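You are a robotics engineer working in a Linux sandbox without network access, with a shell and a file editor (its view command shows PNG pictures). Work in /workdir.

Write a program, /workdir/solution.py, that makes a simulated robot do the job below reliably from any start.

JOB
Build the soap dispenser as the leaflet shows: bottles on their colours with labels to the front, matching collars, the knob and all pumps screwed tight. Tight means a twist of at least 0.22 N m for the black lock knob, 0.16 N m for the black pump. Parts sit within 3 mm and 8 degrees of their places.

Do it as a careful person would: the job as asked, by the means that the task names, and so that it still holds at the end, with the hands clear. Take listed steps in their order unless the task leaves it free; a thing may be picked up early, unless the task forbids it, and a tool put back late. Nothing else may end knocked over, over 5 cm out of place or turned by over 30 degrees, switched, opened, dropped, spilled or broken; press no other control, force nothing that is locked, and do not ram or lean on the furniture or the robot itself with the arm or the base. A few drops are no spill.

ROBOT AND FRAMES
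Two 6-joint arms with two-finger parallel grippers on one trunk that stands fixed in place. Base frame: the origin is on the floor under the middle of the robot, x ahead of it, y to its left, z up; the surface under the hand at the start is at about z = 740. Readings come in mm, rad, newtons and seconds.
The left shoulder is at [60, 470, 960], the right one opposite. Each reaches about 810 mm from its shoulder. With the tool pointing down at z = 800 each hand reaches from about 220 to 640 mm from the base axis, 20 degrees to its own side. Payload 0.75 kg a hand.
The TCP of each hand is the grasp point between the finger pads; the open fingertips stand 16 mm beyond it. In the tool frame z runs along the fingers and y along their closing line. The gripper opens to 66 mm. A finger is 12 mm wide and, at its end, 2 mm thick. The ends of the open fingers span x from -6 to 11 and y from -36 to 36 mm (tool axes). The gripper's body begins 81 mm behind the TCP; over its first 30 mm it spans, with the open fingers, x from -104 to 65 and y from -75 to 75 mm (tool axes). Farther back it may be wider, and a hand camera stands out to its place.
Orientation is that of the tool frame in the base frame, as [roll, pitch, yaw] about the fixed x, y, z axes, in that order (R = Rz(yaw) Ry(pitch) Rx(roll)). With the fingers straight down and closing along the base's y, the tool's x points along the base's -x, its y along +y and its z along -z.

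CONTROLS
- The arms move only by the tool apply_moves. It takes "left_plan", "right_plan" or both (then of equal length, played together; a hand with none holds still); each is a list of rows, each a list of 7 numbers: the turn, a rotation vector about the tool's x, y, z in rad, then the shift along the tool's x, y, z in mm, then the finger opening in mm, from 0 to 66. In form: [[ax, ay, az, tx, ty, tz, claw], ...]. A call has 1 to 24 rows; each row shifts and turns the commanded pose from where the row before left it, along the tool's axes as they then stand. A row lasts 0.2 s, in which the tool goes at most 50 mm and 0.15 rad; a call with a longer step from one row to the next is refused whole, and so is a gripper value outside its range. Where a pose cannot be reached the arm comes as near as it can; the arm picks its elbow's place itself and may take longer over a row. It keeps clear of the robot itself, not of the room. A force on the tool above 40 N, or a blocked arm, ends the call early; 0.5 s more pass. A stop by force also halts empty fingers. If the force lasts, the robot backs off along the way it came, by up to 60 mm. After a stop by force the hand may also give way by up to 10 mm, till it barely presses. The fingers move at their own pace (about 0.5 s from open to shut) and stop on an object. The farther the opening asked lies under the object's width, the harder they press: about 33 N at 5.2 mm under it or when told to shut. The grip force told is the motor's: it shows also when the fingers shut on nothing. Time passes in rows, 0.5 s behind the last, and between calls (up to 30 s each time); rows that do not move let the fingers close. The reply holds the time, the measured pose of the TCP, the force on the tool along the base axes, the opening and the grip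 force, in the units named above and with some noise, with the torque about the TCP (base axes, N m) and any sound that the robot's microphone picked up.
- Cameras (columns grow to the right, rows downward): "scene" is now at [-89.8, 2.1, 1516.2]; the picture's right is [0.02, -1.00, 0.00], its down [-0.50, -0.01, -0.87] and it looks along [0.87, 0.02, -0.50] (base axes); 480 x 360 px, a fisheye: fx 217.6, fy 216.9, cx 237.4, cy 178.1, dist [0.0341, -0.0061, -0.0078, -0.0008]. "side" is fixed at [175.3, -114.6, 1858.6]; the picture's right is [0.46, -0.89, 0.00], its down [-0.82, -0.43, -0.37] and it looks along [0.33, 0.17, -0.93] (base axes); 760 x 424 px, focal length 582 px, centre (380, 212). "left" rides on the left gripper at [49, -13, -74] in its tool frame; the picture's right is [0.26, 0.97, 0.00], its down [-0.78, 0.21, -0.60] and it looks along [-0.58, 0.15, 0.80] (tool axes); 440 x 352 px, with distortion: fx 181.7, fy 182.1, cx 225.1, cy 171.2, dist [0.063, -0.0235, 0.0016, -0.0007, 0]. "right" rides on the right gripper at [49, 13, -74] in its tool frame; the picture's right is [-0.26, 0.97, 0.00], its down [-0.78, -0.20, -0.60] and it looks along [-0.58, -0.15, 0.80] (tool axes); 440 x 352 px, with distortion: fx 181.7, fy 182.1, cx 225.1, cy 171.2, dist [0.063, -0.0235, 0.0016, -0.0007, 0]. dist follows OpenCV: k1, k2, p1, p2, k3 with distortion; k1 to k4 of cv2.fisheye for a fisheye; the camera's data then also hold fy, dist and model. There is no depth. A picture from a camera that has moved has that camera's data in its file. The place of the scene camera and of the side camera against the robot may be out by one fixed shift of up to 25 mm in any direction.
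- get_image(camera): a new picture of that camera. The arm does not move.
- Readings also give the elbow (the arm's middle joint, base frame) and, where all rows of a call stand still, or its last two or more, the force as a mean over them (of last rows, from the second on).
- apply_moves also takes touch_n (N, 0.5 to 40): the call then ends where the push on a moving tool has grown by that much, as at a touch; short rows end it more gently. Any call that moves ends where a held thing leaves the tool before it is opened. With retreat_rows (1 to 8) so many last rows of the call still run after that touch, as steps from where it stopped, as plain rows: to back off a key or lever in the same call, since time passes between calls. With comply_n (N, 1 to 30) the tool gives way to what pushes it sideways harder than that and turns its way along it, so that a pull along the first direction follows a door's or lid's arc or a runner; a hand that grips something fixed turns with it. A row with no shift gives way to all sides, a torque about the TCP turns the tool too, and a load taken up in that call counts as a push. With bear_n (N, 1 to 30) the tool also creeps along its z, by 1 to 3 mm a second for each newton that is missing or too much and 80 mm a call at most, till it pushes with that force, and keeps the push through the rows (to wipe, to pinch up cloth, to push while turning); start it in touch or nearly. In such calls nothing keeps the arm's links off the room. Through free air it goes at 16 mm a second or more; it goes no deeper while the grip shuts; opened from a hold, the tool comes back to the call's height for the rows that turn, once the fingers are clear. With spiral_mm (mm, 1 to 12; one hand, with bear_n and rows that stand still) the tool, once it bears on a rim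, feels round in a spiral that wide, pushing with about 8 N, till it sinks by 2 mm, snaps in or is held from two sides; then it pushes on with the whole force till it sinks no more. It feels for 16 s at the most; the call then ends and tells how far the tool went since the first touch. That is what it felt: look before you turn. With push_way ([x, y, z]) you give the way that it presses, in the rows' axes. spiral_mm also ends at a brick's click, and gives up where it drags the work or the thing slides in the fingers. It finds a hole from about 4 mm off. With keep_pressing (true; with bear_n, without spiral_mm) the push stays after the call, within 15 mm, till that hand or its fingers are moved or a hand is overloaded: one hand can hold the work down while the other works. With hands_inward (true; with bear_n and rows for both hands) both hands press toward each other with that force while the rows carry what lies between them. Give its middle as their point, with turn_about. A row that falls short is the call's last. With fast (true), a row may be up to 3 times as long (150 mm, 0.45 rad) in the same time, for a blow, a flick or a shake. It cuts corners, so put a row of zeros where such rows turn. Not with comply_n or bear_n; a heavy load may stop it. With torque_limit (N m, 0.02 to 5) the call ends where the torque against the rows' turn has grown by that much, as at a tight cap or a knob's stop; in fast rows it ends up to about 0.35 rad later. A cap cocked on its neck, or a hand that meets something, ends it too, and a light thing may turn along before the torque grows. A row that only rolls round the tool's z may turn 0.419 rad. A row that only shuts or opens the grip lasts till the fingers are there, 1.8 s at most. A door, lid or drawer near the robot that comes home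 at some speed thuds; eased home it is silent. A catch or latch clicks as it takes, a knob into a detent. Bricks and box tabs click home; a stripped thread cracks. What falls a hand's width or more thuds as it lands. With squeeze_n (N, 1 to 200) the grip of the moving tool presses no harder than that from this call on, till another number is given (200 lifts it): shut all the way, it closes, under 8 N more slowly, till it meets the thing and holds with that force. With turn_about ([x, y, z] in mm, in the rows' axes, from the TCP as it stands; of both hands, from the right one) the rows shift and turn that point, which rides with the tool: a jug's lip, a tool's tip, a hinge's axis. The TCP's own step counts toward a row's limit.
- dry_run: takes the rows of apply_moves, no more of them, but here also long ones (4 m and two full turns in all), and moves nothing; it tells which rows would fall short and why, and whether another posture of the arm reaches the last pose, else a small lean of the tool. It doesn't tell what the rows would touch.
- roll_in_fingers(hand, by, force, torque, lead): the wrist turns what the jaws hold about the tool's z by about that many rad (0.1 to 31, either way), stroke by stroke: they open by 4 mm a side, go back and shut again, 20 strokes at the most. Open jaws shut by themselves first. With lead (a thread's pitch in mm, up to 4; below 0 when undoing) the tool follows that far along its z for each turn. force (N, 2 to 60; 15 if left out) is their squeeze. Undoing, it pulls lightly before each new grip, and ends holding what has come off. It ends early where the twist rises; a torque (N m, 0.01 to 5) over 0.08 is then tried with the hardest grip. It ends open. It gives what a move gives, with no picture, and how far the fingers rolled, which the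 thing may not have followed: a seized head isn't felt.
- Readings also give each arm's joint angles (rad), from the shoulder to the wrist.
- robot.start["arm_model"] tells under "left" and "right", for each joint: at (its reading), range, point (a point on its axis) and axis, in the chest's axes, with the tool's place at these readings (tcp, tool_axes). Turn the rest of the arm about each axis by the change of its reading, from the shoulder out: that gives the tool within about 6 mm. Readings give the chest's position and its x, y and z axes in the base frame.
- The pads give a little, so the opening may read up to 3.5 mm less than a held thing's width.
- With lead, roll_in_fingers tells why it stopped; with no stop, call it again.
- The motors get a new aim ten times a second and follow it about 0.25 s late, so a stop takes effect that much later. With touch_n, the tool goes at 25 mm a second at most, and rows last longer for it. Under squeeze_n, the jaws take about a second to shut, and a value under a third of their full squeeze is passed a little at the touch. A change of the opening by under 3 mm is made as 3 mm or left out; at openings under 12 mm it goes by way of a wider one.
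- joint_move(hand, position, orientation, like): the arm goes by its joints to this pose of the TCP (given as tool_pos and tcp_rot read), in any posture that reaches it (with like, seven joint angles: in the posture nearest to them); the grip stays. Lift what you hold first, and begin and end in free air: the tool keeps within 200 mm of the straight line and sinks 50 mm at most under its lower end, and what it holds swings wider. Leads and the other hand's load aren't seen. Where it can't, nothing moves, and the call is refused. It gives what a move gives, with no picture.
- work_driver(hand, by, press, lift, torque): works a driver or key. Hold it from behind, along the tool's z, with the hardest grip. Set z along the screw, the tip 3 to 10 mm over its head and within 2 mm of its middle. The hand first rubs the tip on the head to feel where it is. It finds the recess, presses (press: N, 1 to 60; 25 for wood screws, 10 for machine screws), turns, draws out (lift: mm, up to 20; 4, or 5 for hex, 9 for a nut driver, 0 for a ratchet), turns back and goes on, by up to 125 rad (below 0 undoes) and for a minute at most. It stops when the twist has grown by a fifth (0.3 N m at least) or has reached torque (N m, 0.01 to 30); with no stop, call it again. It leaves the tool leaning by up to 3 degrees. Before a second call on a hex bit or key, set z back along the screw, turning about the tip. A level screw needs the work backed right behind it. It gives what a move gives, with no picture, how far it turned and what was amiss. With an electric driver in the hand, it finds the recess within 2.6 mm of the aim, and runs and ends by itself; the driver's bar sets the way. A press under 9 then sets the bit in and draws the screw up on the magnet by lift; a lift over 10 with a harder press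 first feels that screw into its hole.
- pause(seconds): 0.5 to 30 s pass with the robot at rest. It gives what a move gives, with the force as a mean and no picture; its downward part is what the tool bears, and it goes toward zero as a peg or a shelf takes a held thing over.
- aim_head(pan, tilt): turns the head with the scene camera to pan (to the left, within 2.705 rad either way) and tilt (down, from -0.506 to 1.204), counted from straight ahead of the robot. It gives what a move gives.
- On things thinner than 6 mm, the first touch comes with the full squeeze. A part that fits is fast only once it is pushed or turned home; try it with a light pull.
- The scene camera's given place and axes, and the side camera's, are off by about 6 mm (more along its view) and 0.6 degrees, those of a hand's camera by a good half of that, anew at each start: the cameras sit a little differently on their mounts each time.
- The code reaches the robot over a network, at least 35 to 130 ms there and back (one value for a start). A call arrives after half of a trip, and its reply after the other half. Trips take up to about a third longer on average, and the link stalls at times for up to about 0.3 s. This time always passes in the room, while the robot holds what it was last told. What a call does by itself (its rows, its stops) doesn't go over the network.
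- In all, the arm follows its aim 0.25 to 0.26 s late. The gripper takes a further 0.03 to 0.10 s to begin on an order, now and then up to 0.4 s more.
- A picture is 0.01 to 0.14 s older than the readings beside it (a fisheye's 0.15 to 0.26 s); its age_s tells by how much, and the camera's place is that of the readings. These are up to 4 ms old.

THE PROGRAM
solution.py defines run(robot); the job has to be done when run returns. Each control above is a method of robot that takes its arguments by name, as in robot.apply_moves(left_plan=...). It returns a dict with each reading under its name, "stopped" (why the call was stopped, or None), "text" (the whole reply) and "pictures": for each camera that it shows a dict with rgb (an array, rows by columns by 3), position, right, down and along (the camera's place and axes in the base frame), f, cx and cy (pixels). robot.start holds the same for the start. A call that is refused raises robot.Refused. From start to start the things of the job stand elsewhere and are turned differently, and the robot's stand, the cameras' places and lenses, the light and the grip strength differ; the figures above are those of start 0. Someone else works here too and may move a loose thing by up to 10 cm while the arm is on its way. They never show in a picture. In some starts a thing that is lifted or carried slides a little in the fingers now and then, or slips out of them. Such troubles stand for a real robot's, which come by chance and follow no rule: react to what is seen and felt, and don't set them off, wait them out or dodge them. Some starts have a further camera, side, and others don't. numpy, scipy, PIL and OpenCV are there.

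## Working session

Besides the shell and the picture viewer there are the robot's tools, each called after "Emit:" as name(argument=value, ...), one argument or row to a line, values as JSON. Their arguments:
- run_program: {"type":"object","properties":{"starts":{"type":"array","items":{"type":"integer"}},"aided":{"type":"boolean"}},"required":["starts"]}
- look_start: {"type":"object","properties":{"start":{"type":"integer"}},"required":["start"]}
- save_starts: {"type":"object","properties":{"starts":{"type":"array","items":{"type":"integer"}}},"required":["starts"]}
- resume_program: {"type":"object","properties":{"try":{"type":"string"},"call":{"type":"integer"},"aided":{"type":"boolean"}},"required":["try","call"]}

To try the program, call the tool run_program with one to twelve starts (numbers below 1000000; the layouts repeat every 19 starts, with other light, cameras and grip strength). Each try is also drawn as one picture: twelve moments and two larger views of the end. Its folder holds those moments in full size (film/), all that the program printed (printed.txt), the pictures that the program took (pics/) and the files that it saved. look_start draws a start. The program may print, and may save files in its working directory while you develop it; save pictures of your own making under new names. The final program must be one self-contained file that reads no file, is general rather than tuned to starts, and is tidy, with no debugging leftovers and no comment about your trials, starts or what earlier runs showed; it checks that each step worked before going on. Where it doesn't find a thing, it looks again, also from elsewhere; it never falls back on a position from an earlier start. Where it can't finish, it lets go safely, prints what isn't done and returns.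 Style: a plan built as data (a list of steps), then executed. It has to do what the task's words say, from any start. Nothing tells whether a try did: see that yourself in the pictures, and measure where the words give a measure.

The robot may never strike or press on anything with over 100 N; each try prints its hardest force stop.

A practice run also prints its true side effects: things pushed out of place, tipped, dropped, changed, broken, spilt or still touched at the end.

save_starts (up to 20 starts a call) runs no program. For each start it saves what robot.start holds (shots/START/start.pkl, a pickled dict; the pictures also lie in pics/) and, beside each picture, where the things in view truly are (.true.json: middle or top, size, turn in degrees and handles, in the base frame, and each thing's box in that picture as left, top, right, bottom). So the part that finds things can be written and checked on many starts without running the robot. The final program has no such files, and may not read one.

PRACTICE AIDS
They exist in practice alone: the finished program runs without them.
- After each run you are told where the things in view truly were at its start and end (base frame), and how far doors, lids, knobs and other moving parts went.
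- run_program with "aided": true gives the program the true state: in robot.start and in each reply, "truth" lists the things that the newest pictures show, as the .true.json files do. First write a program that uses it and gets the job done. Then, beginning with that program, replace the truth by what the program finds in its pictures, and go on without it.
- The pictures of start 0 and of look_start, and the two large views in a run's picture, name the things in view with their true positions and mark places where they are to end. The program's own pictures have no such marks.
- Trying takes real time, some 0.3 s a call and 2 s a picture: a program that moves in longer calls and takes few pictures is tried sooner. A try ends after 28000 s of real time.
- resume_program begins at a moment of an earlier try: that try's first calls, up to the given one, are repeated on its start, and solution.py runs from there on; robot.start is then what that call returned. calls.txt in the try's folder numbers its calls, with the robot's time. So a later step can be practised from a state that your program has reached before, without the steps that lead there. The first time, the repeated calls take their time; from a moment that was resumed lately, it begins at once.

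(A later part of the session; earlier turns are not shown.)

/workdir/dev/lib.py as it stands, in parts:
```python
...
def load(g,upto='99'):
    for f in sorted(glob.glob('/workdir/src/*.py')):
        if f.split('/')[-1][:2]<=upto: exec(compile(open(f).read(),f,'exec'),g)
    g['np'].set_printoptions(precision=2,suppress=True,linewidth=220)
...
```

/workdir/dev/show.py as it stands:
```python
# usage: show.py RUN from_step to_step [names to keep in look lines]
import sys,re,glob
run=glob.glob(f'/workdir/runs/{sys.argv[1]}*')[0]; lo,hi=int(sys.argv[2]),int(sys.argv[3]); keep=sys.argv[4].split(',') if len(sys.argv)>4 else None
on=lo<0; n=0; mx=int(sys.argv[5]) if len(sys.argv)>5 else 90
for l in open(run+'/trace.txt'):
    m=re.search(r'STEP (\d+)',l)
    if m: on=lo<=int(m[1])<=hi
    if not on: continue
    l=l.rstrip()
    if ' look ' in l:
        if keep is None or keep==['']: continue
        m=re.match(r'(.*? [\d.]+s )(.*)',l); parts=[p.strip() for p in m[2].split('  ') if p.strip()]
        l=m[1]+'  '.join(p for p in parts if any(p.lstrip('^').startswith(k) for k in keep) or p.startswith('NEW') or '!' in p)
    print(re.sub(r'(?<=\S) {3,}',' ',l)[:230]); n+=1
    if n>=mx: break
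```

View /tmp/v.png

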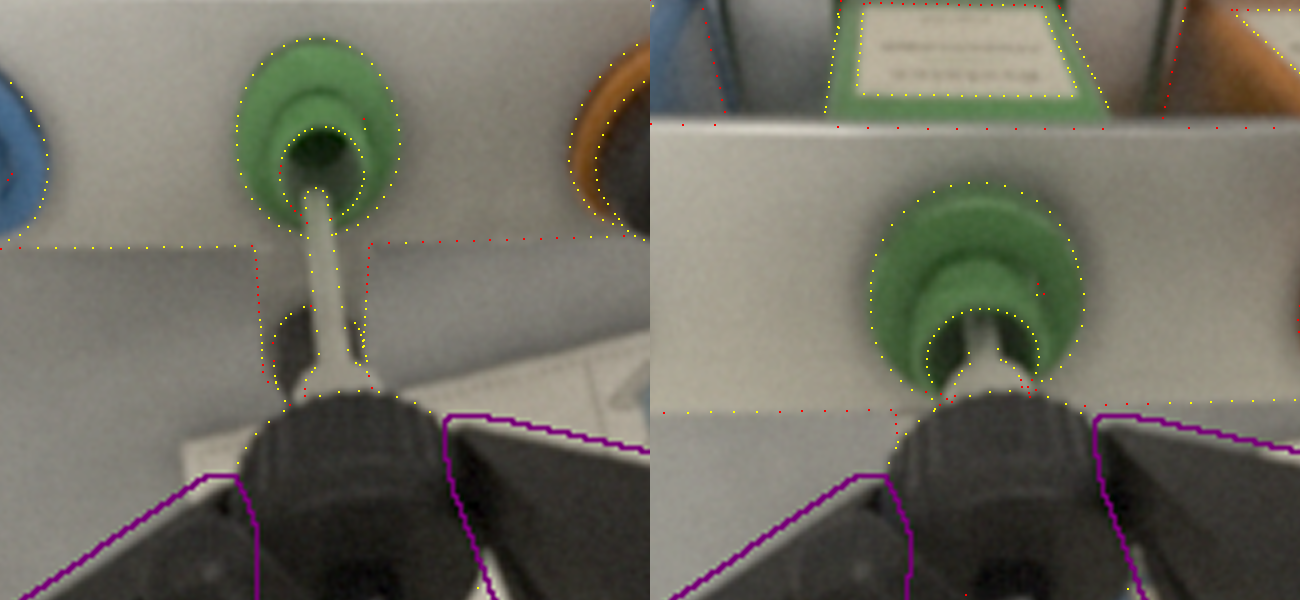

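```bash
cd /workdir; python3 dev/show.py 031_start76 9 9 pump,stan 40 | grep -v settle | cut -c1-200 | head -14;  python3 dev/show.py 031_start76 11 11 pump,stan 70 | cut -c1-200 | head -42; sed -n '555,566p' runs/031_start76/trace.txt | sed 's/  orbo.*stan/ stan/' | cut -c1-260
```

```text
#558 t874 STEP 9 set a pump into the blue bottle
#558 t874  plan pump right h1 cost 8.5 lean 1.00 via [ 340. -120.]
#561 t887  SPOUT turned 75.0
#561 t887 look r take 0.2s pump 0.98/38 (8,5,1|0 t91:90)  pump 0.65/102 (24,8,0|172)
#561 t887  TROUBLE the pump is not as it was seen
#563 t889 grip [1] 48 -> 48.2 F(2,1,0) grip 0.0
#564 t890  plan pump right h1 cost 7.2 lean -1.00 via [ 340. -120.]
#566 t898  SPOUT turned 170.0
#566 t898 look r take 0.2s pump 0.71/96 (5,4,0|-0 t91:90)  pump 1.00/16 (8,5,1|0 t91:90)  pump 0.65/99 (6,4,-0|3)
#566 t898  TROUBLE the pump is not as it was seen
#568 t900 grip [1] 48 -> 48.2 F(-1,-4,1) grip 0.1
#569 t902  plan pump right h1 cost 9.0 lean 1.00
#572 t910 look r take 0.4s stan 0.27/17 (2,7,0|2)  pump 1.00/12 (5,4,0|-0 t91:90)  pump 0.83/96 (6,4,-0|2)
#574 t912 look r take 1.1s stan 0.44/22 (3,7,0|2)  pump 0.73/11 (5,4,0|-0 t91:90)  pump 0.84/109 (6,4,-0|1)
#672 t1063 STEP 11 set a pump into the green bottle
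#672 t1063  plan pump right h1 cost 2.0 lean 1.00
#676 t1074 look r take 0.2s pump 0.94/111 (5,4,0|-0 t91:90)
#678 t1076 look r take 0.2s pump 0.70/124 (5,4,0|-0 t91:90)
#684 t1081 settle [6] False off 2.2 5mrad z -1.9 q3 1.74
#685 t1083 grip [1] 0 -> 31.8 F(-1,-3,0) grip 32.9
#687 t1086 look r take 0.5s ^pump 0.87/109 (4,4,-0|0 t91:91)  pump 1.00/15 (7,5,1|0 t91:90)  stan 0.89/9 (-16,23,0|12)
#687 t1086  plan pump right h1 cost 0.2 lean 0.98
#690 t1093 look r put 0.2s ^pump 0.94/75 (2,4,1|-2 t1:2)
#691 t1094 settle [1] True off 3.0 9mrad z 7.3 q3 1.11
#692 t1094 look r put>aim 0.3s ^pump 0.93/74 (2,4,1|-1)  pump 0.00/15 (-31,27,-1|11)
#694 t1096 settle [2] True off 1.5 6mrad z 10.1 q3 1.11
#695 t1098 lower [1] True (-1.6,-0.4,-15.0) F(-1,-3,1) w 31.8
#698 t1103 >> put>aim>settle stopped in row 4 (right hand): the held thing left the tool; the commanded pose is now the measured one
#698 t1103 settle [3] False off 14.3 30mrad z -37.0 q3 1.23
#699 t1103 look r put>aim 1.9s stan 0.01/8 (-15,24,0|11)  ^pump 0.12/16 (-47,-45,-0|-103 t3:0)  pump 0.00/26 (-28,28,-1|11)
#703 t1111 settle [4] True off 1.3 1mrad z 9.8 q3 1.21
#704 t1111 look r put>aim 1.4s ^pump 0.05/25 (-30,-44,46|-103)  pump 0.83/84 (2,6,-1|1)
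#706 t1115 settle [2] True off 0.4 5mrad z 9.0 q3 1.11
#707 t1115 look r put>aim 0.6s ^pump 0.00/26 (-14,-62,46|-115)  pump 0.84/93 (2,5,-0|1)
#707 t1115 settle [0] True off 0.7 5mrad z 9.0 q3 1.11
#708 t1117 lower [1] True (-1.5,0.3,-13.4) F(-5,-9,2) w 0.0
#708 t1117  TROUBLE the pump slipped out of the fingers
#710 t1120 grip [1] 24.0 -> 23.9 F(-1,-2,1) grip 0.1
#711 t1122  plan pump right h2 cost 7.8 lean 1.57 via [ 380. -200.]
#713 t1130 look r take 0.2s pump 0.64/107 (6,5,1|0 t91:90)
#715 t1132 look r take 0.7s pump 0.49/96 (6,5,1|0 t91:90)
#716 t1134 settle [1] True off 0.2 5mrad z -0.0 q3 1.41
#717 t1135 grip [1] 0 -> 12.5 F(-3,0,4) grip 32.7
#719 t1138 look r take 0.2s ^pump 0.67/49 (5,5,1|0 t90:90)
#719 t1138  plan pump right h2 cost 4.6 lean 1.57 via [ 380. -200.]
#722 t1148 look r put 0.5s ^pump 0.61/50 (5,1,0|0 t87:88)
#724 t1151 look r put 0.5s ^pump 0.59/51 (6,2,0|0 t87:88)
#726 t1154 grip [1] 26 -> 26.5 F(-0,0,-0) grip 0.1
#728 t1156 look r put>confirm 0.2s pump 0.76/98 (4,2,-0|0 t90:90)
#728 t1156 put [9] off (-0.7,3.0,-0.5) turn (1.3,-2.0,1.0)
#728 t1156  plan pump right h1 cost 1.4 lean -1.00
#731 t1163 look r take 0.2s pump 0.86/115 (4,2,-1|0 t90:90)
#733 t1165 look r take 0.2s pump 0.65/100 (4,2,-1|0 t90:90)
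#735 t1167 settle [2] True off 1.0 9mrad z -1.1 q3 1.53
#736 t1168 grip [1] 0 -> 31.8 F(0,1,1) grip 32.7
#738 t1171 look r take 0.2s ^pump 0.94/76 (4,3,-1|0 t90:90)
#869 t1362 STEP 13 set a pump into the orange bottle
#871 t1367   look l seek 4.4s NEW pump rack 0.96/196 stan 0.66/89 (2,7,0|0)  plat 0.64/129 (2,4,-1|0 t4:0)  orco 0.39/19 (2,-2,-0|-0 t7:0)  grco 0.75/25 (3,4,0|0)  blco 0.95/33 (1,4,0|-0 t4:0)  pump 0.83/44 (13,8,-8|-0 t90:90)  pump 0.81/64 (2,3,-0|2)  pump 0.
#871 t1367  plan pump left h2 cost 13.5 lean -1.90 via [340. 200.]
#873 t1381  SPOUT turned 155.0
#873 t1381   look l take 1.1s  blbo 0.71/50 (3,5,0|-90)  stan 0.00/21 (2,7,0|0)  plat 0.47/9 (2,4,-1|0 t4:0)  pump 0.64/137 (-3,5,3|0 t90:90)
#873 t1381  TROUBLE the pump is not as it was seen
#875 t1384     grip [1] 26 -> 25.6 F(1,0,2) grip 0.1
#876 t1386  plan pump NONE
#878 t1395   look l take>inspect 0.8s  grbo 0.43/36 (0,6,-0|4 t3:0)  blbo 0.66/63 (3,5,0|-90)  stan 0.70/82 (2,7,0|0)  plat 0.34/51 (2,4,-1|0 t4:0)  blco 0.82/11 (1,4,0|0 t4:0)  pump 0.72/89 (-2,7,3|0 t92:90)  knob 0.92/19 (2,4,-0|-0)
#880 t1398   look l take>inspect 0.5s  rack 0.94/97  blbo 0.90/21 (2,5,0|-90)  stan 0.88/17 (2,7,0|0)  plat 0.43/59 (1,4,-1|0 t4:0)  orco 0.92/13 (2,-2,-0|0 t7:0)  grco 0.81/15 (2,4,0|-0)  blco 0.87/29 (1,4,0|0 t4:0)  pump 0.92/91 (0,6,-0|0 t90:90)  pump 0.98/
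#882 t1401   look l take>inspect 0.8s  grbo 0.45/38 (0,6,-0|3 t3:0)  blbo 0.61/63 (2,5,0|-90)  stan 0.62/82 (2,7,0|0)  blco 0.89/11 (1,4,0|-0 t4:0)  pump 0.72/93 (0,6,-0|0 t90:90)  pump 0.89/9 (2,4,0|-0)  knob 0.94/11 (1,4,-0|0)  plat 0.73/45 (2,5,-1|2 t3:0)
#882 t1401  TROUBLE no hand can get at the pump
```

```bash
cd /workdir; for s in 84 93 94 85 79; do echo == $s; grep -a "TROUBLE\|>> " runs/031_start$s/trace.txt | grep -v "torque grew" | cut -c1-230; done
```

```text
== 84
#337 t532    >> take stops so far: 1, the hardest at 54 N | stopped in row 6 (right hand): the force on the tool passed its limit at 54 N (the readings are from after the stop); the commanded pose is now the measured one
#339 t534    >> take>settle stops so far: 2, the hardest at 54 N | stopped in row 5 (right hand): the force on the tool passed its limit at 52 N (the readings are from after the stop); the commanded pose is now the measured one
#340 t536  TROUBLE the fingers missed the pump
#346 t546  TROUBLE the pump is not as it was seen
#429 t652  TROUBLE the pump is not as it was seen
== 93
#946 t1244    >> take>settle stops so far: 1, the hardest at 40 N | stopped in row 2 (right hand): the force on the tool passed its limit at 40 N (the readings are from after the stop); the commanded pose is now the measured one
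== 94
#200 t360  TROUBLE the knob is not as it was seen
#411 t703  TROUBLE the fingers missed the knob
#433 t747    >> tighten>on stopped in row 6 (left hand): the held thing left the tool; the commanded pose is now the measured one
#523 t841    >> tighten>on stopped in row 4 (left hand): the held thing left the tool; the commanded pose is now the measured one
#665 t987    >> tighten>on stopped in row 12 (left hand): the held thing left the tool; the commanded pose is now the measured one
#680 t1000  TROUBLE the knob does not get tight
#808 t1197  TROUBLE the pump is not as it was seen
== 85
#492 t714  TROUBLE the pump is not as it was seen
== 79
#273 t460  TROUBLE the blue collar is not as it was seen
```

```bash
cd /workdir; cat > dev/moved.py <<'E'
# usage: moved.py RUN name : true pose changes of a thing
import sys,glob,pickle,numpy as np
run=glob.glob(f'/workdir/runs/{sys.argv[1]}*')[0]; last=None; seen=0
for n,c,w,a,r in pickle.load(open(run+'/calls.pk','rb')):
    for x in r.get('truth') or []:
        if sys.argv[2] in x['name']:
            v=np.r_[x['centre'],x['yaw']]
            if last is None or np.abs(v-last).max()>=float(sys.argv[3]) : print(f"#{seen}-{n} {w.split('>')[0]} {v.astype(int).tolist()}",end='; '); last=v
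            seen=n
print()
E
for s in 76 94 84 93 85 79; do echo == $s; python3 dev/moved.py 031_start$s "dispenser stand" 3; done; python3 dev/show.py 031_start76 10 10 stan,blbo 60 | grep -v settle| cut -c1-150
```

```text
== 76
#0-1 survey [512, 19, 804, 83]; #320-321 tighten [508, 21, 804, 81]; #350-351 tighten [502, 24, 804, 79]; #360-361 tighten [498, 26, 805, 77]; #371-372 tighten [494, 28, 805, 76]; #381-382 tighten [490, 30, 805, 74]; #391-392 tighten [486, 32, 804, 73]; #400-401 tighten [483, 34, 805, 72]; #431-432 tighten [480, 35, 804, 71]; #603-604 tighten [477, 37, 804, 71]; 
== 94
#0-1 survey [519, -20, 804, 70]; #253-254 tighten [515, -21, 804, 71]; #272-273 tighten [511, -21, 804, 73]; #317-318 tighten [508, -22, 804, 74]; #363-364 tighten [505, -22, 804, 75]; #397-398 tighten [502, -22, 804, 76]; #402-403 tighten [515, -9, 804, 76]; #404-405 tighten [528, 5, 804, 74]; #405-406 tighten [531, 13, 804, 72]; #522-523 tighten [533, 9, 804, 73]; #664-665 tighten [536, 7, 804, 74]; #1068-1069 tighten [539, 7, 805, 75]; #1204-1205 tighten [532, 5, 804, 72]; 
== 84
#0-1 survey [389, -99, 804, -87]; 
== 93
#0-1 survey [538, -5, 804, -96]; #350-351 tighten [536, -8, 804, -96]; #518-519 tighten [533, -12, 804, -97]; #768-769 tighten [531, -8, 804, -95]; 
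== 85
#0-1 survey [409, -41, 804, 102]; 
== 79
#0-1 survey [475, -101, 804, -106]; #399-400 tighten [471, -101, 804, -104]; 
#595 t940 STEP 10 screw the pump of the blue bottle tight
#595 t940  strokes left lean 0.15 span 2.8
#599 t952 look l tighten 0.4s blbo 0.93/25 (3,5,-0|-90)  stan 0.91/16 (3,6,0|2)
#603 t957 grip [1] 0 -> 21.8 F(12,-10,6) grip 33.1
#604 t962 on [1] True 2.71 made 2.71 twist 0.11 lead -27 w 21.8
#606 t964 grip [1] 66.0 -> 65.8 F(16,-10,1) grip 0.0
#608 t971 on [1] True -2.80 made -2.81 twist -0.11 lead -19 w 65.8
#609 t971 look l tighten 0.3s 
#615 t978 grip [1] 0 -> 21.7 F(13,-11,4) grip 33.1
#616 t983 on [1] True 2.80 made 2.81 twist 0.03 lead -20 w 21.7
#618 t985 grip [1] 66.0 -> 65.9 F(9,-7,3) grip 0.0
#620 t992 on [1] True -2.81 made -2.81 twist -0.05 lead -18 w 65.9
#621 t992 look l tighten 0.3s 
#628 t999 grip [1] 0 -> 21.7 F(-8,6,0) grip 33.4
#629 t1004 on [1] True 2.80 made 2.80 twist 0.06 lead -21 w 21.7
#631 t1006 grip [1] 66.0 -> 65.8 F(-13,8,-3) grip 0.1
#633 t1009 on [1] True -0.69 made -0.68 twist 0.03 lead -15 w 65.8
#634 t1009 look l tighten 0.5s blbo 0.45/34 (3,4,-0|-90)  stan 0.59/50 (3,6,0|1)
#638 t1014 grip [1] 0 -> 21.8 F(4,-3,4) grip 33.3
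#639 t1016 on [1] True 0.69 made 0.68 twist 0.09 lead -23 w 21.8
#641 t1018 grip [1] 66.0 -> 65.8 F(-11,6,-2) grip 0.0
#643 t1024 on [1] True -2.80 made -2.80 twist 0.05 lead -21 w 65.8
#644 t1024 look l tighten 0.3s 
#651 t1031 grip [1] 0 -> 21.8 F(-6,7,-0) grip 33.0
#652 t1036 on [1] True 2.80 made 2.81 twist 0.07 lead -19 w 21.8
#654 t1038 grip [1] 66.0 -> 65.8 F(2,-2,-1) grip 0.1
#656 t1045 on [1] True -2.81 made -2.82 twist -0.17 lead -15 w 65.8
#657 t1045 look l tighten 0.3s 
#664 t1052 grip [1] 0 -> 19.9 F(12,-11,-0) grip 33.0
#665 t1053 on [1] True 0.19 made 0.19 twist 0.13 lead -26 w 19.7
#666 t1058 on [1] True 0.70 made 0.87 twist 0.26 lead -51 w 19.7
#667 t1059 on [1] True 0.03 made 0.89 twist 0.30 lead -54 w 19.7
#668 t1059 on [1] True 0.03 made 0.91 twist 0.36 lead -65 w 19.7
#670 t1061 grip [1] 66.0 -> 65.8 F(3,-2,0) grip 0.0
#672 t1063 look l tighten 0.5s blbo 0.75/51 (4,5,-0|-91)  stan 0.58/57 (3,6,0|1)
#672 t1063  turned [np.float64(12.72), np.float64(38.09)]
```

```bash
cd /workdir; grep -a -h "strokes" runs/031*/trace.txt | awk '{printf "%s %s %s; ", $4,$6,$8} END{print ""}'; python3 dev/show.py 031_start76 5 5 stan,knob 60 | cut -c1-130 | sed -n '1,30p';  python3 dev/show.py 031_start94 5 5 stan,knob 400 | cut -c1-170 | awk '/#39[0-9] /,/#440 /'
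```

```text
left 0.3 2.5; left 0.15 2.8; left 0.6 2.5; left 0.6 2.4; right 0.0 5.6; right 0.6 2.4; right 0.0 5.6; right 0.0 5.6; right 0.0 5.6; right 0.0 5.7; right 0.0 5.7; right 0.0 5.6; right 0.0 5.7; left 0.0 5.7; right 0.0 5.6; right 0.0 5.7; right 0.6 1.0; left 0.45 2.3; right 0.75 2.0; right 0.3 2.9; right 0.6 2.2; left 0.6 2.3; left 0.6 2.3; left 0.75 2.1; right 0.9 1.7; right 0.6 2.4; 
#304 t471 STEP 5 screw the lock knob tight
#304 t471  strokes left lean 0.3 span 2.5
#307 t482 look l tighten 1.1s stan 0.58/69 (3,7,-0|0)  knob 0.61/45 (3,5,-0|0)
#311 t487 settle [4] True off 1.0 6mrad z -0.1 q3 0.51
#312 t488 grip [1] 0 -> 26.6 F(9,-14,4) grip 32.7
#313 t493 on [1] True 2.50 made 2.47 twist 0.13 lead -18 w 26.6
#315 t495 grip [1] 50.0 -> 49.6 F(-0,0,0) grip 0.1
#317 t500 on [1] True -2.47 made -2.46 twist -0.05 lead 8 w 49.6
#318 t500 look l tighten 1.1s stan 0.50/73 (3,7,-0|1)  knob 0.81/50 (3,5,0|-0)
#319 t502 settle [1] True off 0.5 18mrad z 1.0 q3 0.57
#320 t503 grip [1] 0 -> 26.7 F(6,-6,0) grip 32.7
#321 t508 on [1] True 2.50 made 2.51 twist 0.07 lead -1 w 26.7
#323 t510 grip [1] 50.0 -> 49.8 F(-4,4,-2) grip 0.1
#325 t516 on [1] True -2.51 made -2.50 twist 0.02 lead 12 w 49.8
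#326 t516 look l tighten 1.3s stan 0.37/64 (4,7,-0|1)  knob 0.77/46 (4,4,-0|0)
#332 t522 settle [6] False off 0.5 3mrad z 2.9 q3 0.57
#333 t523 grip [1] 0 -> 26.5 F(-10,14,-3) grip 32.7
#334 t528 on [1] True 2.50 made 2.50 twist 0.11 lead -3 w 26.5
#336 t529 grip [1] 50.0 -> 50.5 F(-7,5,-2) grip 0.0
#338 t535 on [1] True -2.50 made -2.50 twist -0.06 lead 5 w 50.5
#339 t535 look l tighten 1.1s stan 0.66/53 (4,7,-0|1)  knob 0.78/50 (3,4,0|-0)
#341 t538 settle [2] True off 0.3 9mrad z -1.0 q3 0.56
#342 t538 grip [1] 0 -> 26.2 F(-9,12,-0) grip 33.1
#343 t543 on [1] True 2.50 made 2.50 twist 0.08 lead -6 w 26.2
#345 t545 grip [1] 50.0 -> 50.3 F(-3,2,-0) grip 0.0
#347 t551 on [1] True -2.50 made -2.50 twist -0.11 lead 7 w 50.3
#348 t551 look l tighten 1.0s stan 0.58/61 (4,7,-0|1)  knob 0.80/50 (3,5,-0|0)
#349 t552 settle [1] True off 0.1 18mrad z -2.2 q3 0.52
#350 t554 grip [1] 0 -> 26.6 F(10,-13,2) grip 33.6
#351 t558 on [1] True 2.50 made 2.50 twist 0.06 lead -6 w 26.5
#390 t670 on [1] True 2.20 made 2.20 twist 0.17 lead 0 w 26.7
#392 t673 grip [1] 50.0 -> 49.8 F(-5,-9,-1) grip 0.1
#394 t678 on [1] True -2.20 made -2.16 twist -0.51 lead -20 w 48.6
#395 t678 look r tighten 1.4s knob 0.88/49 (4,0,0|-0)
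#397 t681 settle [2] True off 0.7 9mrad z -1.2 q3 0.85
#398 t683 grip [1] 0 -> 26.7 F(10,8,-1) grip 23.0
#399 t687 on [1] True 2.20 made 2.19 twist -0.02 lead 0 w 26.9
#401 t690 grip [1] 50.0 -> 49.8 F(-5,-9,-1) grip 0.1
#403 t695 on [1] True -2.19 made -2.13 twist -0.87 lead -30 w 46.9
#404 t695 look r tighten 0.9s knob 0.89/38 (3,1,-1|-0)
#410 t702 settle [6] False off 1.0 15mrad z 3.6 q3 0.61
#411 t703 grip [1] 0 -> 0.0 F(0,0,2) grip 13.7
#411 t703  TROUBLE the fingers missed the knob
#413 t705 grip [1] 24.0 -> 23.9 F(-12,-10,-0) grip 0.1
#414 t707  strokes left lean 0.6 span 2.3
#417 t718 look l tighten 1.6s stan 0.60/76 (4,3,-0|0)  knob 0.88/42 (2,1,-0|-0)
#420 t723 settle [3] True off 1.2 12mrad z 1.7 q3 0.76
#421 t724 grip [1] 0 -> 26.6 F(-4,9,-3) grip 23.2
#422 t729 on [1] True 2.30 made 2.26 twist 0.36 lead -34 w 27.2
#424 t731 grip [1] 50.0 -> 50.0 F(9,-7,-1) grip 0.0
#426 t736 on [1] True -2.26 made -2.25 twist -0.10 lead 3 w 50.0
#427 t736 look l tighten 0.7s stan 0.49/69 (4,3,-0|-0)  knob 0.84/48 (3,2,1|-0)
#429 t739 settle [2] True off 0.3 25mrad z -1.8 q3 0.80
#430 t740 grip [1] 0 -> 26.5 F(4,-5,-1) grip 23.3
#431 t742 on [1] True 0.82 made 0.78 twist 0.37 lead -45 w 26.5
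#432 t745 on [1] True 0.70 made 1.51 twist 0.12 lead -15 w 20.3
#433 t747 >> tighten>on stopped in row 6 (left hand): the held thing left the tool; the commanded pose is now the measured one
#433 t747 on [1] False 0.70 made 1.78 twist -0.13 lead 0 w 0.0
#434 t748 on [1] True 0.03 made 1.79 twist -0.32 lead 1 w 0.0
#435 t749 on [1] True 0.03 made 1.83 twist 0.18 lead -0 w 0.0
#436 t750 on [1] True 0.03 made 1.87 twist 0.20 lead -7 w 0.0
#437 t750 on [1] True 0.03 made 1.90 twist 0.18 lead -7 w 0.0
#438 t751 on [1] True 0.03 made 1.93 twist 0.21 lead -5 w 0.0
#439 t752 on [1] True 0.03 made 1.96 twist 0.21 lead -7 w 0.0
#440 t753 on [1] True 0.03 made 1.98 twist 0.23 lead -13 w 0.0
```

```bash
cd /workdir; wc src/*.py; cat src/10_math.py src/20_motion.py
```

```text
  174   723  4843 src/10_math.py
  205  1085  9359 src/20_motion.py
  188  1388 10982 src/30_shapes.py
  119   521  4956 src/40_belief.py
  300  2192 17521 src/50_vision.py
  193  1330 10815 src/55_search.py
  216  1903 13715 src/60_planning.py
  156   942  8229 src/70_cell.py
  330  1867 15471 src/80_steps.py
   81   381  3422 src/90_run.py
 1962 12332 99313 total
import contextlib
import copy
from collections import namedtuple

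import cv2
import numpy as np
from scipy.spatial.transform import Rotation

# ---------------------------------------------------------------- geometry

UP = np.array([0.0, 0.0, 1.0])
SIDE = {"left": -1, "right": 1}
UPPER_ARM, FOREARM, HAND = np.array([60.0, 0.0, 300.0]), 300.0, 199.7
JOINT_LOW = np.array([-2.9, -1.7, 0.33, -2.3, 0.22, -2.92])
JOINT_HIGH = np.array([2.9, 1.16, 2.90, 2.3, 2.10, 2.92])


class Trouble(Exception):
    """A step did not come off as planned."""


class NoWay(Trouble):
    """No plan was found, and nothing has moved."""


def rx(a):
    c, s = np.cos(a), np.sin(a)
    return np.array([[1.0, 0, 0], [0, c, -s], [0, s, c]])


def ry(a):
    c, s = np.cos(a), np.sin(a)
    return np.array([[c, 0, s], [0, 1.0, 0], [-s, 0, c]])


def rz(a):
    c, s = np.cos(a), np.sin(a)
    return np.array([[c, -s, 0], [s, c, 0], [0, 0, 1.0]])


def turned(vector):
    return cv2.Rodrigues(np.asarray(vector, float))[0]


def turn_of(R):
    return Rotation.from_matrix(R).as_rotvec()


def wrap(a):
    return (a + np.pi) % (2 * np.pi) - np.pi


def norm(v):
    return np.linalg.norm(v, axis=-1)


def unit(v):
    v = np.asarray(v, float)
    return v / (norm(v)[..., None] + 1e-12)


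def frame(R=None, p=(0, 0, 0)):
    T = np.eye(4)
    if R is not None:
        T[:3, :3] = R
    T[:3, 3] = p
    return T


def inverse(T):
    return frame(T[:3, :3].T, -T[:3, :3].T @ T[:3, 3])


def apply(T, points):
    return np.asarray(points, float) @ T[:3, :3].T + T[:3, 3]


def apply_each(poses, points):
    return points @ np.swapaxes(poses[..., :3, :3], -1, -2) + poses[..., None, :3, 3]


def shifted(T, by):
    T = T.copy()
    T[..., :3, 3] += by
    return T


def lifted(T, by):
    return shifted(T, UP * by)


def backed(T, by):
    """A tool pose drawn back along the fingers."""
    return shifted(T, -by * T[..., :3, 2])


def spun(T, centre, angle):
    """A pose turned about the upright axis through centre."""
    return frame(rz(angle), centre - rz(angle) @ centre) @ T


def apart(A, B):
    """The distance and the angle between two poses."""
    return norm(A[:3, 3] - B[:3, 3]), norm(turn_of(A[:3, :3].T @ B[:3, :3]))


def nudge(v):
    """The frame of a small turn v[:3] and shift v[3:]."""
    return frame(turned(v[:3]), v[3:])


def between(A, B, share):
    R = A[:3, :3] @ turned(share * turn_of(A[:3, :3].T @ B[:3, :3]))
    return frame(R, A[:3, 3] + share * (B[:3, 3] - A[:3, 3]))


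def heading(T):
    return np.arctan2(T[1, 0], T[0, 0])


def upright(T):
    return T[2, 2] > 0.8


def pointing(yaw, lean=0.0):
    """Tool axes: the fingers point down, leaning toward the direction yaw, where the camera looks."""
    return rz(yaw) @ ry(np.pi - lean)


def shoulder(side):
    return np.array([60.0, -470.0 * SIDE[side], 960.0])


def arm_frames(side, q):
    """The elbow, the tool's frame, and the axis of each joint with a point on it."""
    s, base = SIDE[side], shoulder(side)
    R1 = rz(s * q[0])
    R2 = R1 @ ry(q[1])
    elbow = base + R2 @ UPPER_ARM
    R3 = R2 @ ry(q[2])
    wrist = elbow + FOREARM * R3[:, 2]
    R4 = R3 @ rz(s * q[3])
    R6 = R4 @ ry(q[4]) @ rz(s * q[5])
    axes = np.array([s * UP, R1[:, 1], R1[:, 1], s * R3[:, 2], R4[:, 1], s * R6[:, 2]])
    return frame(R6, wrist + HAND * R6[:, 2]), axes, np.array([base, base, elbow, wrist, wrist, wrist])


def forward(side, q):
    return arm_frames(side, q)[0]


def joints_for(side, T):
    """Joint angles of tool poses, elbow up; a pose too far off gives a straight elbow."""
    s = SIDE[side]
    w = T[..., :3, 3] - HAND * T[..., :3, 2] - shoulder(side)
    bearing, radius = np.arctan2(w[..., 1], w[..., 0]), norm(w[..., :2])
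    upper, crank = norm(UPPER_ARM), np.arctan2(UPPER_ARM[0], UPPER_ARM[2])
    bend = np.arccos(np.clip((norm(w) ** 2 - upper ** 2 - FOREARM ** 2) / (2 * upper * FOREARM), -1, 1))
    lift = np.arctan2(radius, w[..., 2]) - np.arctan2(FOREARM * np.sin(bend), upper + FOREARM * np.cos(bend))
    out = np.stack([np.cos(bearing), np.sin(bearing), 0 * bearing], -1)
    cos, sin = np.cos(lift + bend)[..., None], np.sin(lift + bend)[..., None]
    M = np.stack([cos * out - sin * UP, out @ rz(-np.pi / 2), sin * out + cos * UP], -2) @ T[..., :3, :3]
    return np.stack([s * bearing, lift - crank, bend + crank, s * np.arctan2(M[..., 1, 2], M[..., 0, 2]),
                     np.arccos(np.clip(M[..., 2, 2], -1, 1)), s * np.arctan2(M[..., 2, 1], -M[..., 2, 0])], -1)


def within_reach(side, T):
    """Tool poses, drawn toward the shoulder as far as is needed to keep the elbow bent."""
    w = T[..., :3, 3] - HAND * T[..., :3, 2] - shoulder(side)
    return shifted(T, -unit(w) * np.maximum(norm(w) - 598, 0)[..., None])


def within_limits(q):
    return bool(np.all(q > JOINT_LOW) and np.all(q < JOINT_HIGH))
# ---------------------------------------------------------------- motion

FRICTION = np.array([3.0, 12.0, 8.0, 3.0, 3.0, 2.5]) * 1e-3
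DEAD_BAND = np.array([0.7, 0.9, 1.1, 2.0, 1.6, 2.0]) * 1e-3
OPEN = 66.0


class Link:
    """The robot's controls, keeping the newest readings."""

    def __init__(self, robot):
        self.robot, self.readings = robot, robot.start

    def call(self, control, **arguments):
        reply = getattr(self.robot, control)(**arguments)
        if "left_tool_pos" in reply:
            self.readings = reply
        return reply


class Arm:
    """One arm. Poses are true ones: the readings, corrected by the joint offsets that the pictures give."""

    def __init__(self, link, side, belief):
        self.link, self.side = link, side
        self.hand, self.camera = Calibration(belief, side, self.read_joints), Camera(belief)
        self.camera.mount(link.readings["pictures"][side], HAND_CAMERA_DOUBT, self.hand)
        self.command, self.claw, self.parked, self.shunned = self.read_pose(), OPEN, False, []
        self.slide = np.array([-FRICTION, FRICTION])

    def offsets(self):
        return self.hand.offsets()

    def reading(self, name):
        return self.link.readings[f"{self.side}_{name}"]

    def read_pose(self):
        return frame(Rotation.from_euler("xyz", self.reading("tcp_rot")).as_matrix(), self.reading("tool_pos"))

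    def read_joints(self):
        return joints_for(self.side, self.read_pose())

    def joints(self):
        return self.read_joints() + self.offsets()

    def pose(self):
        return forward(self.side, self.joints())

    def width(self):
        return self.reading("grip_width")

    def lead(self):
        """How far the command of each joint is ahead of the joint."""
        return joints_for(self.side, self.command) - self.read_joints()

    def commands_for(self, path):
        """Commanded poses that take the joints along path, each led by its friction in the way it goes."""
        anchor, commands = self.joints(), []
        lead = np.clip(self.lead(), *np.array([[0.7, 0.3], [0.3, 0.7]]) @ self.slide)
        for q in path:
            going = np.abs(q - anchor) > DEAD_BAND
            lead = np.where(going, np.where(q > anchor, self.slide[1], self.slide[0]), lead)
            anchor = np.where(going, q, anchor)
            aim = anchor + lead - self.offsets()
            aim[2] = max(aim[2], 0.27)
            commands.append(forward(self.side, aim))
        return commands

    def rows_for(self, commands):
        rows, last = [], self.command
        for goal in commands:
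            step = inverse(last) @ goal
            turn = turn_of(step[:3, :3])
            if norm(step[:3, 3]) < 1e-3 and norm(turn[:2]) < 1e-5:
                count = int(abs(turn[2]) / 0.41) + 1
                rows += [[0.0, 0.0, float(turn[2]) / count, 0.0, 0.0, 0.0, self.claw]] * count
            else:
                count = int(max(norm(step[:3, 3]) / 48, norm(turn) / 0.145)) + 1
                poses = [between(last, goal, k / count) for k in range(count + 1)]
                steps = [inverse(a) @ b for a, b in zip(poses, poses[1:])]
                rows += [[*turn_of(step[:3, :3]).tolist(), *step[:3, 3].tolist(), self.claw] for step in steps]
            last = goal
        return rows

    def account(self, rows, reply):
        """Keeps track of the commanded pose after a call."""
        if reply["stopped"] or "out of reach" in reply["text"]:
            self.command = self.read_pose()
            return False
        for row in rows:
            self.command = self.command @ nudge(np.array(row[:6]))
        return True

    def send(self, rows, **options):
        """Runs rows; tells whether all of them ran."""
        for k in range(0, len(rows), 24):
            reply = self.link.call("apply_moves", **{f"{self.side}_plan": rows[k:k + 24]}, **options)
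            if not self.account(rows[k:k + 24], reply):
                return False
        return True

    def learn_friction(self, before):
        """After a move in free air: notes the lead at which each joint slid, or did not yet."""
        moved, lead = self.read_joints() - before, self.lead()
        for j in range(6):
            low, high = self.slide[:, j]
            if abs(moved[j]) > 0.06:
                change = 0.6 * (lead[j] - (high if moved[j] > 0 else low))
                low, high = low + change, high + change
            elif moved[j] > 2 * DEAD_BAND[j]:
                low, high = low + 0.4 * (lead[j] - high), lead[j]
            elif moved[j] < -2 * DEAD_BAND[j]:
                low, high = lead[j], high + 0.4 * (lead[j] - low)
            low, high = min(low, lead[j]), max(high, lead[j])
            spare = (high - low) - np.clip(high - low, 0.6 * FRICTION[j], 4 * FRICTION[j])
            if lead[j] > (low + high) / 2:
                low += spare
            else:
                high -= spare
            self.slide[:, j] = low, high

    def follow(self, path, free=True, **options):
        before = self.read_joints()
        done = self.send(self.rows_for(self.commands_for(path)), **options)
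        if done and free:
            self.learn_friction(before)
        return done

    def line(self, goal, speed=30.0, start=None):
        """Joint path of a straight move, eased at both ends; speed in mm a row."""
        start = self.pose() if start is None else start
        step = inverse(start) @ goal
        size = max(norm(step[:3, 3]) / speed, norm(turn_of(step[:3, :3])) / min(0.11, speed / 200))
        count = int(np.ceil(1.3 * size)) + (size > 0.25)
        shares = np.arange(1, max(count, 1) + 1) / max(count, 1)
        shares = 0.4 * shares + 0.3 * (1 - np.cos(np.pi * shares))
        return [joints_for(self.side, between(start, goal, share)) for share in shares]

    def go(self, goal, speed=30.0, free=True, **options):
        return self.follow(self.line(goal, speed), free, **options)

    def level(self, point):
        return apply(self.pose(), point)[2]

    def dipped(self, q, point, level):
        """Joint angles q with the shoulder alone turned, so that a point of the tool comes to a level."""
        q = q.copy()
        for _ in range(2):
            pose, axes, points = arm_frames(self.side, q)
            spot = apply(pose, point)
            q[1] += (level - spot[2]) / np.cross(axes[1], spot - points[1])[2]
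        return q

    def dip(self, point, level):
        """Raises or lowers the hand by the shoulder alone: friction cannot bend that arc, and it presses but lightly."""
        count = int(abs(level - self.level(point)) / 4) + 1
        return self.follow(np.linspace(self.joints(), self.dipped(self.joints(), point, level), count + 1)[1:], free=False)

    def trimmed(self, q, goal, point):
        """Joint angles near q that bring a point of the tool over its goal; the heavy joints move in jerks and are left alone."""
        pose, axes, points = arm_frames(self.side, q)
        weights, light = np.array([1, 1, 0.1, 30, 30, 120]), np.array([1, 0, 0, 1, 1, 1])
        effects = np.c_[np.cross(axes, apply(pose, point) - points), axes] * weights * light[:, None]
        wanted = np.r_[apply(goal, point) - apply(pose, point), turn_of(goal[:3, :3] @ pose[:3, :3].T)] * weights
        return q + np.linalg.lstsq(effects.T, wanted, rcond=1e-3)[0]

    def miss(self, goal, point):
        """By how far, and by what angle, a point of the tool would miss its goal in a dip."""
        pose = forward(self.side, self.dipped(self.joints(), point, apply(goal, point)[2]))
        return norm(apply(goal, point) - apply(pose, point)), apart(pose, goal)[1]

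    def settle(self, goal, point, within=0.8, above=0.0, slack=2.0):
        """Small corrections in free air until a point of the tool is at its goal, or a short dip above it."""
        level = apply(goal, point)[2]
        for attempt in range(6):
            off, turn = self.miss(goal, point)
            rise = self.level(point) - level - above
            high_enough = abs(rise) < slack * (1 + 0.2 * attempt)
            if off > 5 or turn > 0.03 or abs(rise) > 12:
                path = self.line(forward(self.side, self.dipped(joints_for(self.side, goal), point, level + above)), 15.0)
            elif off > within * (1 + 0.15 * attempt) or not high_enough:
                q = self.trimmed(self.dipped(self.joints(), point, level), goal, point)
                path = [np.r_[q[0], self.joints()[1], q[2:]] if high_enough else self.dipped(q, point, level + above)]
            else:
                return True
            if not self.follow(path):
                break
        return False

    def grip(self, opening):
        self.claw = float(opening)
        for _ in range(3):
            if self.send([[0, 0, 0, 0, 0, 0, self.claw]]):
                break
        return self.width()

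    def let_go(self, opening, retreat):
        """Takes the pressure off, opens the fingers and draws back along them."""
        self.go(self.pose(), free=False)
        self.grip(opening)
        self.go(within_reach(self.side, backed(self.pose(), retreat)), 20.0)

    def twist_about(self, centre):
        """The torque on the tool about the upright axis through centre."""
        return self.reading("moment")[2] + np.cross(self.pose()[:3, 3] - centre, self.reading("wrist_force"))[2] / 1000
```

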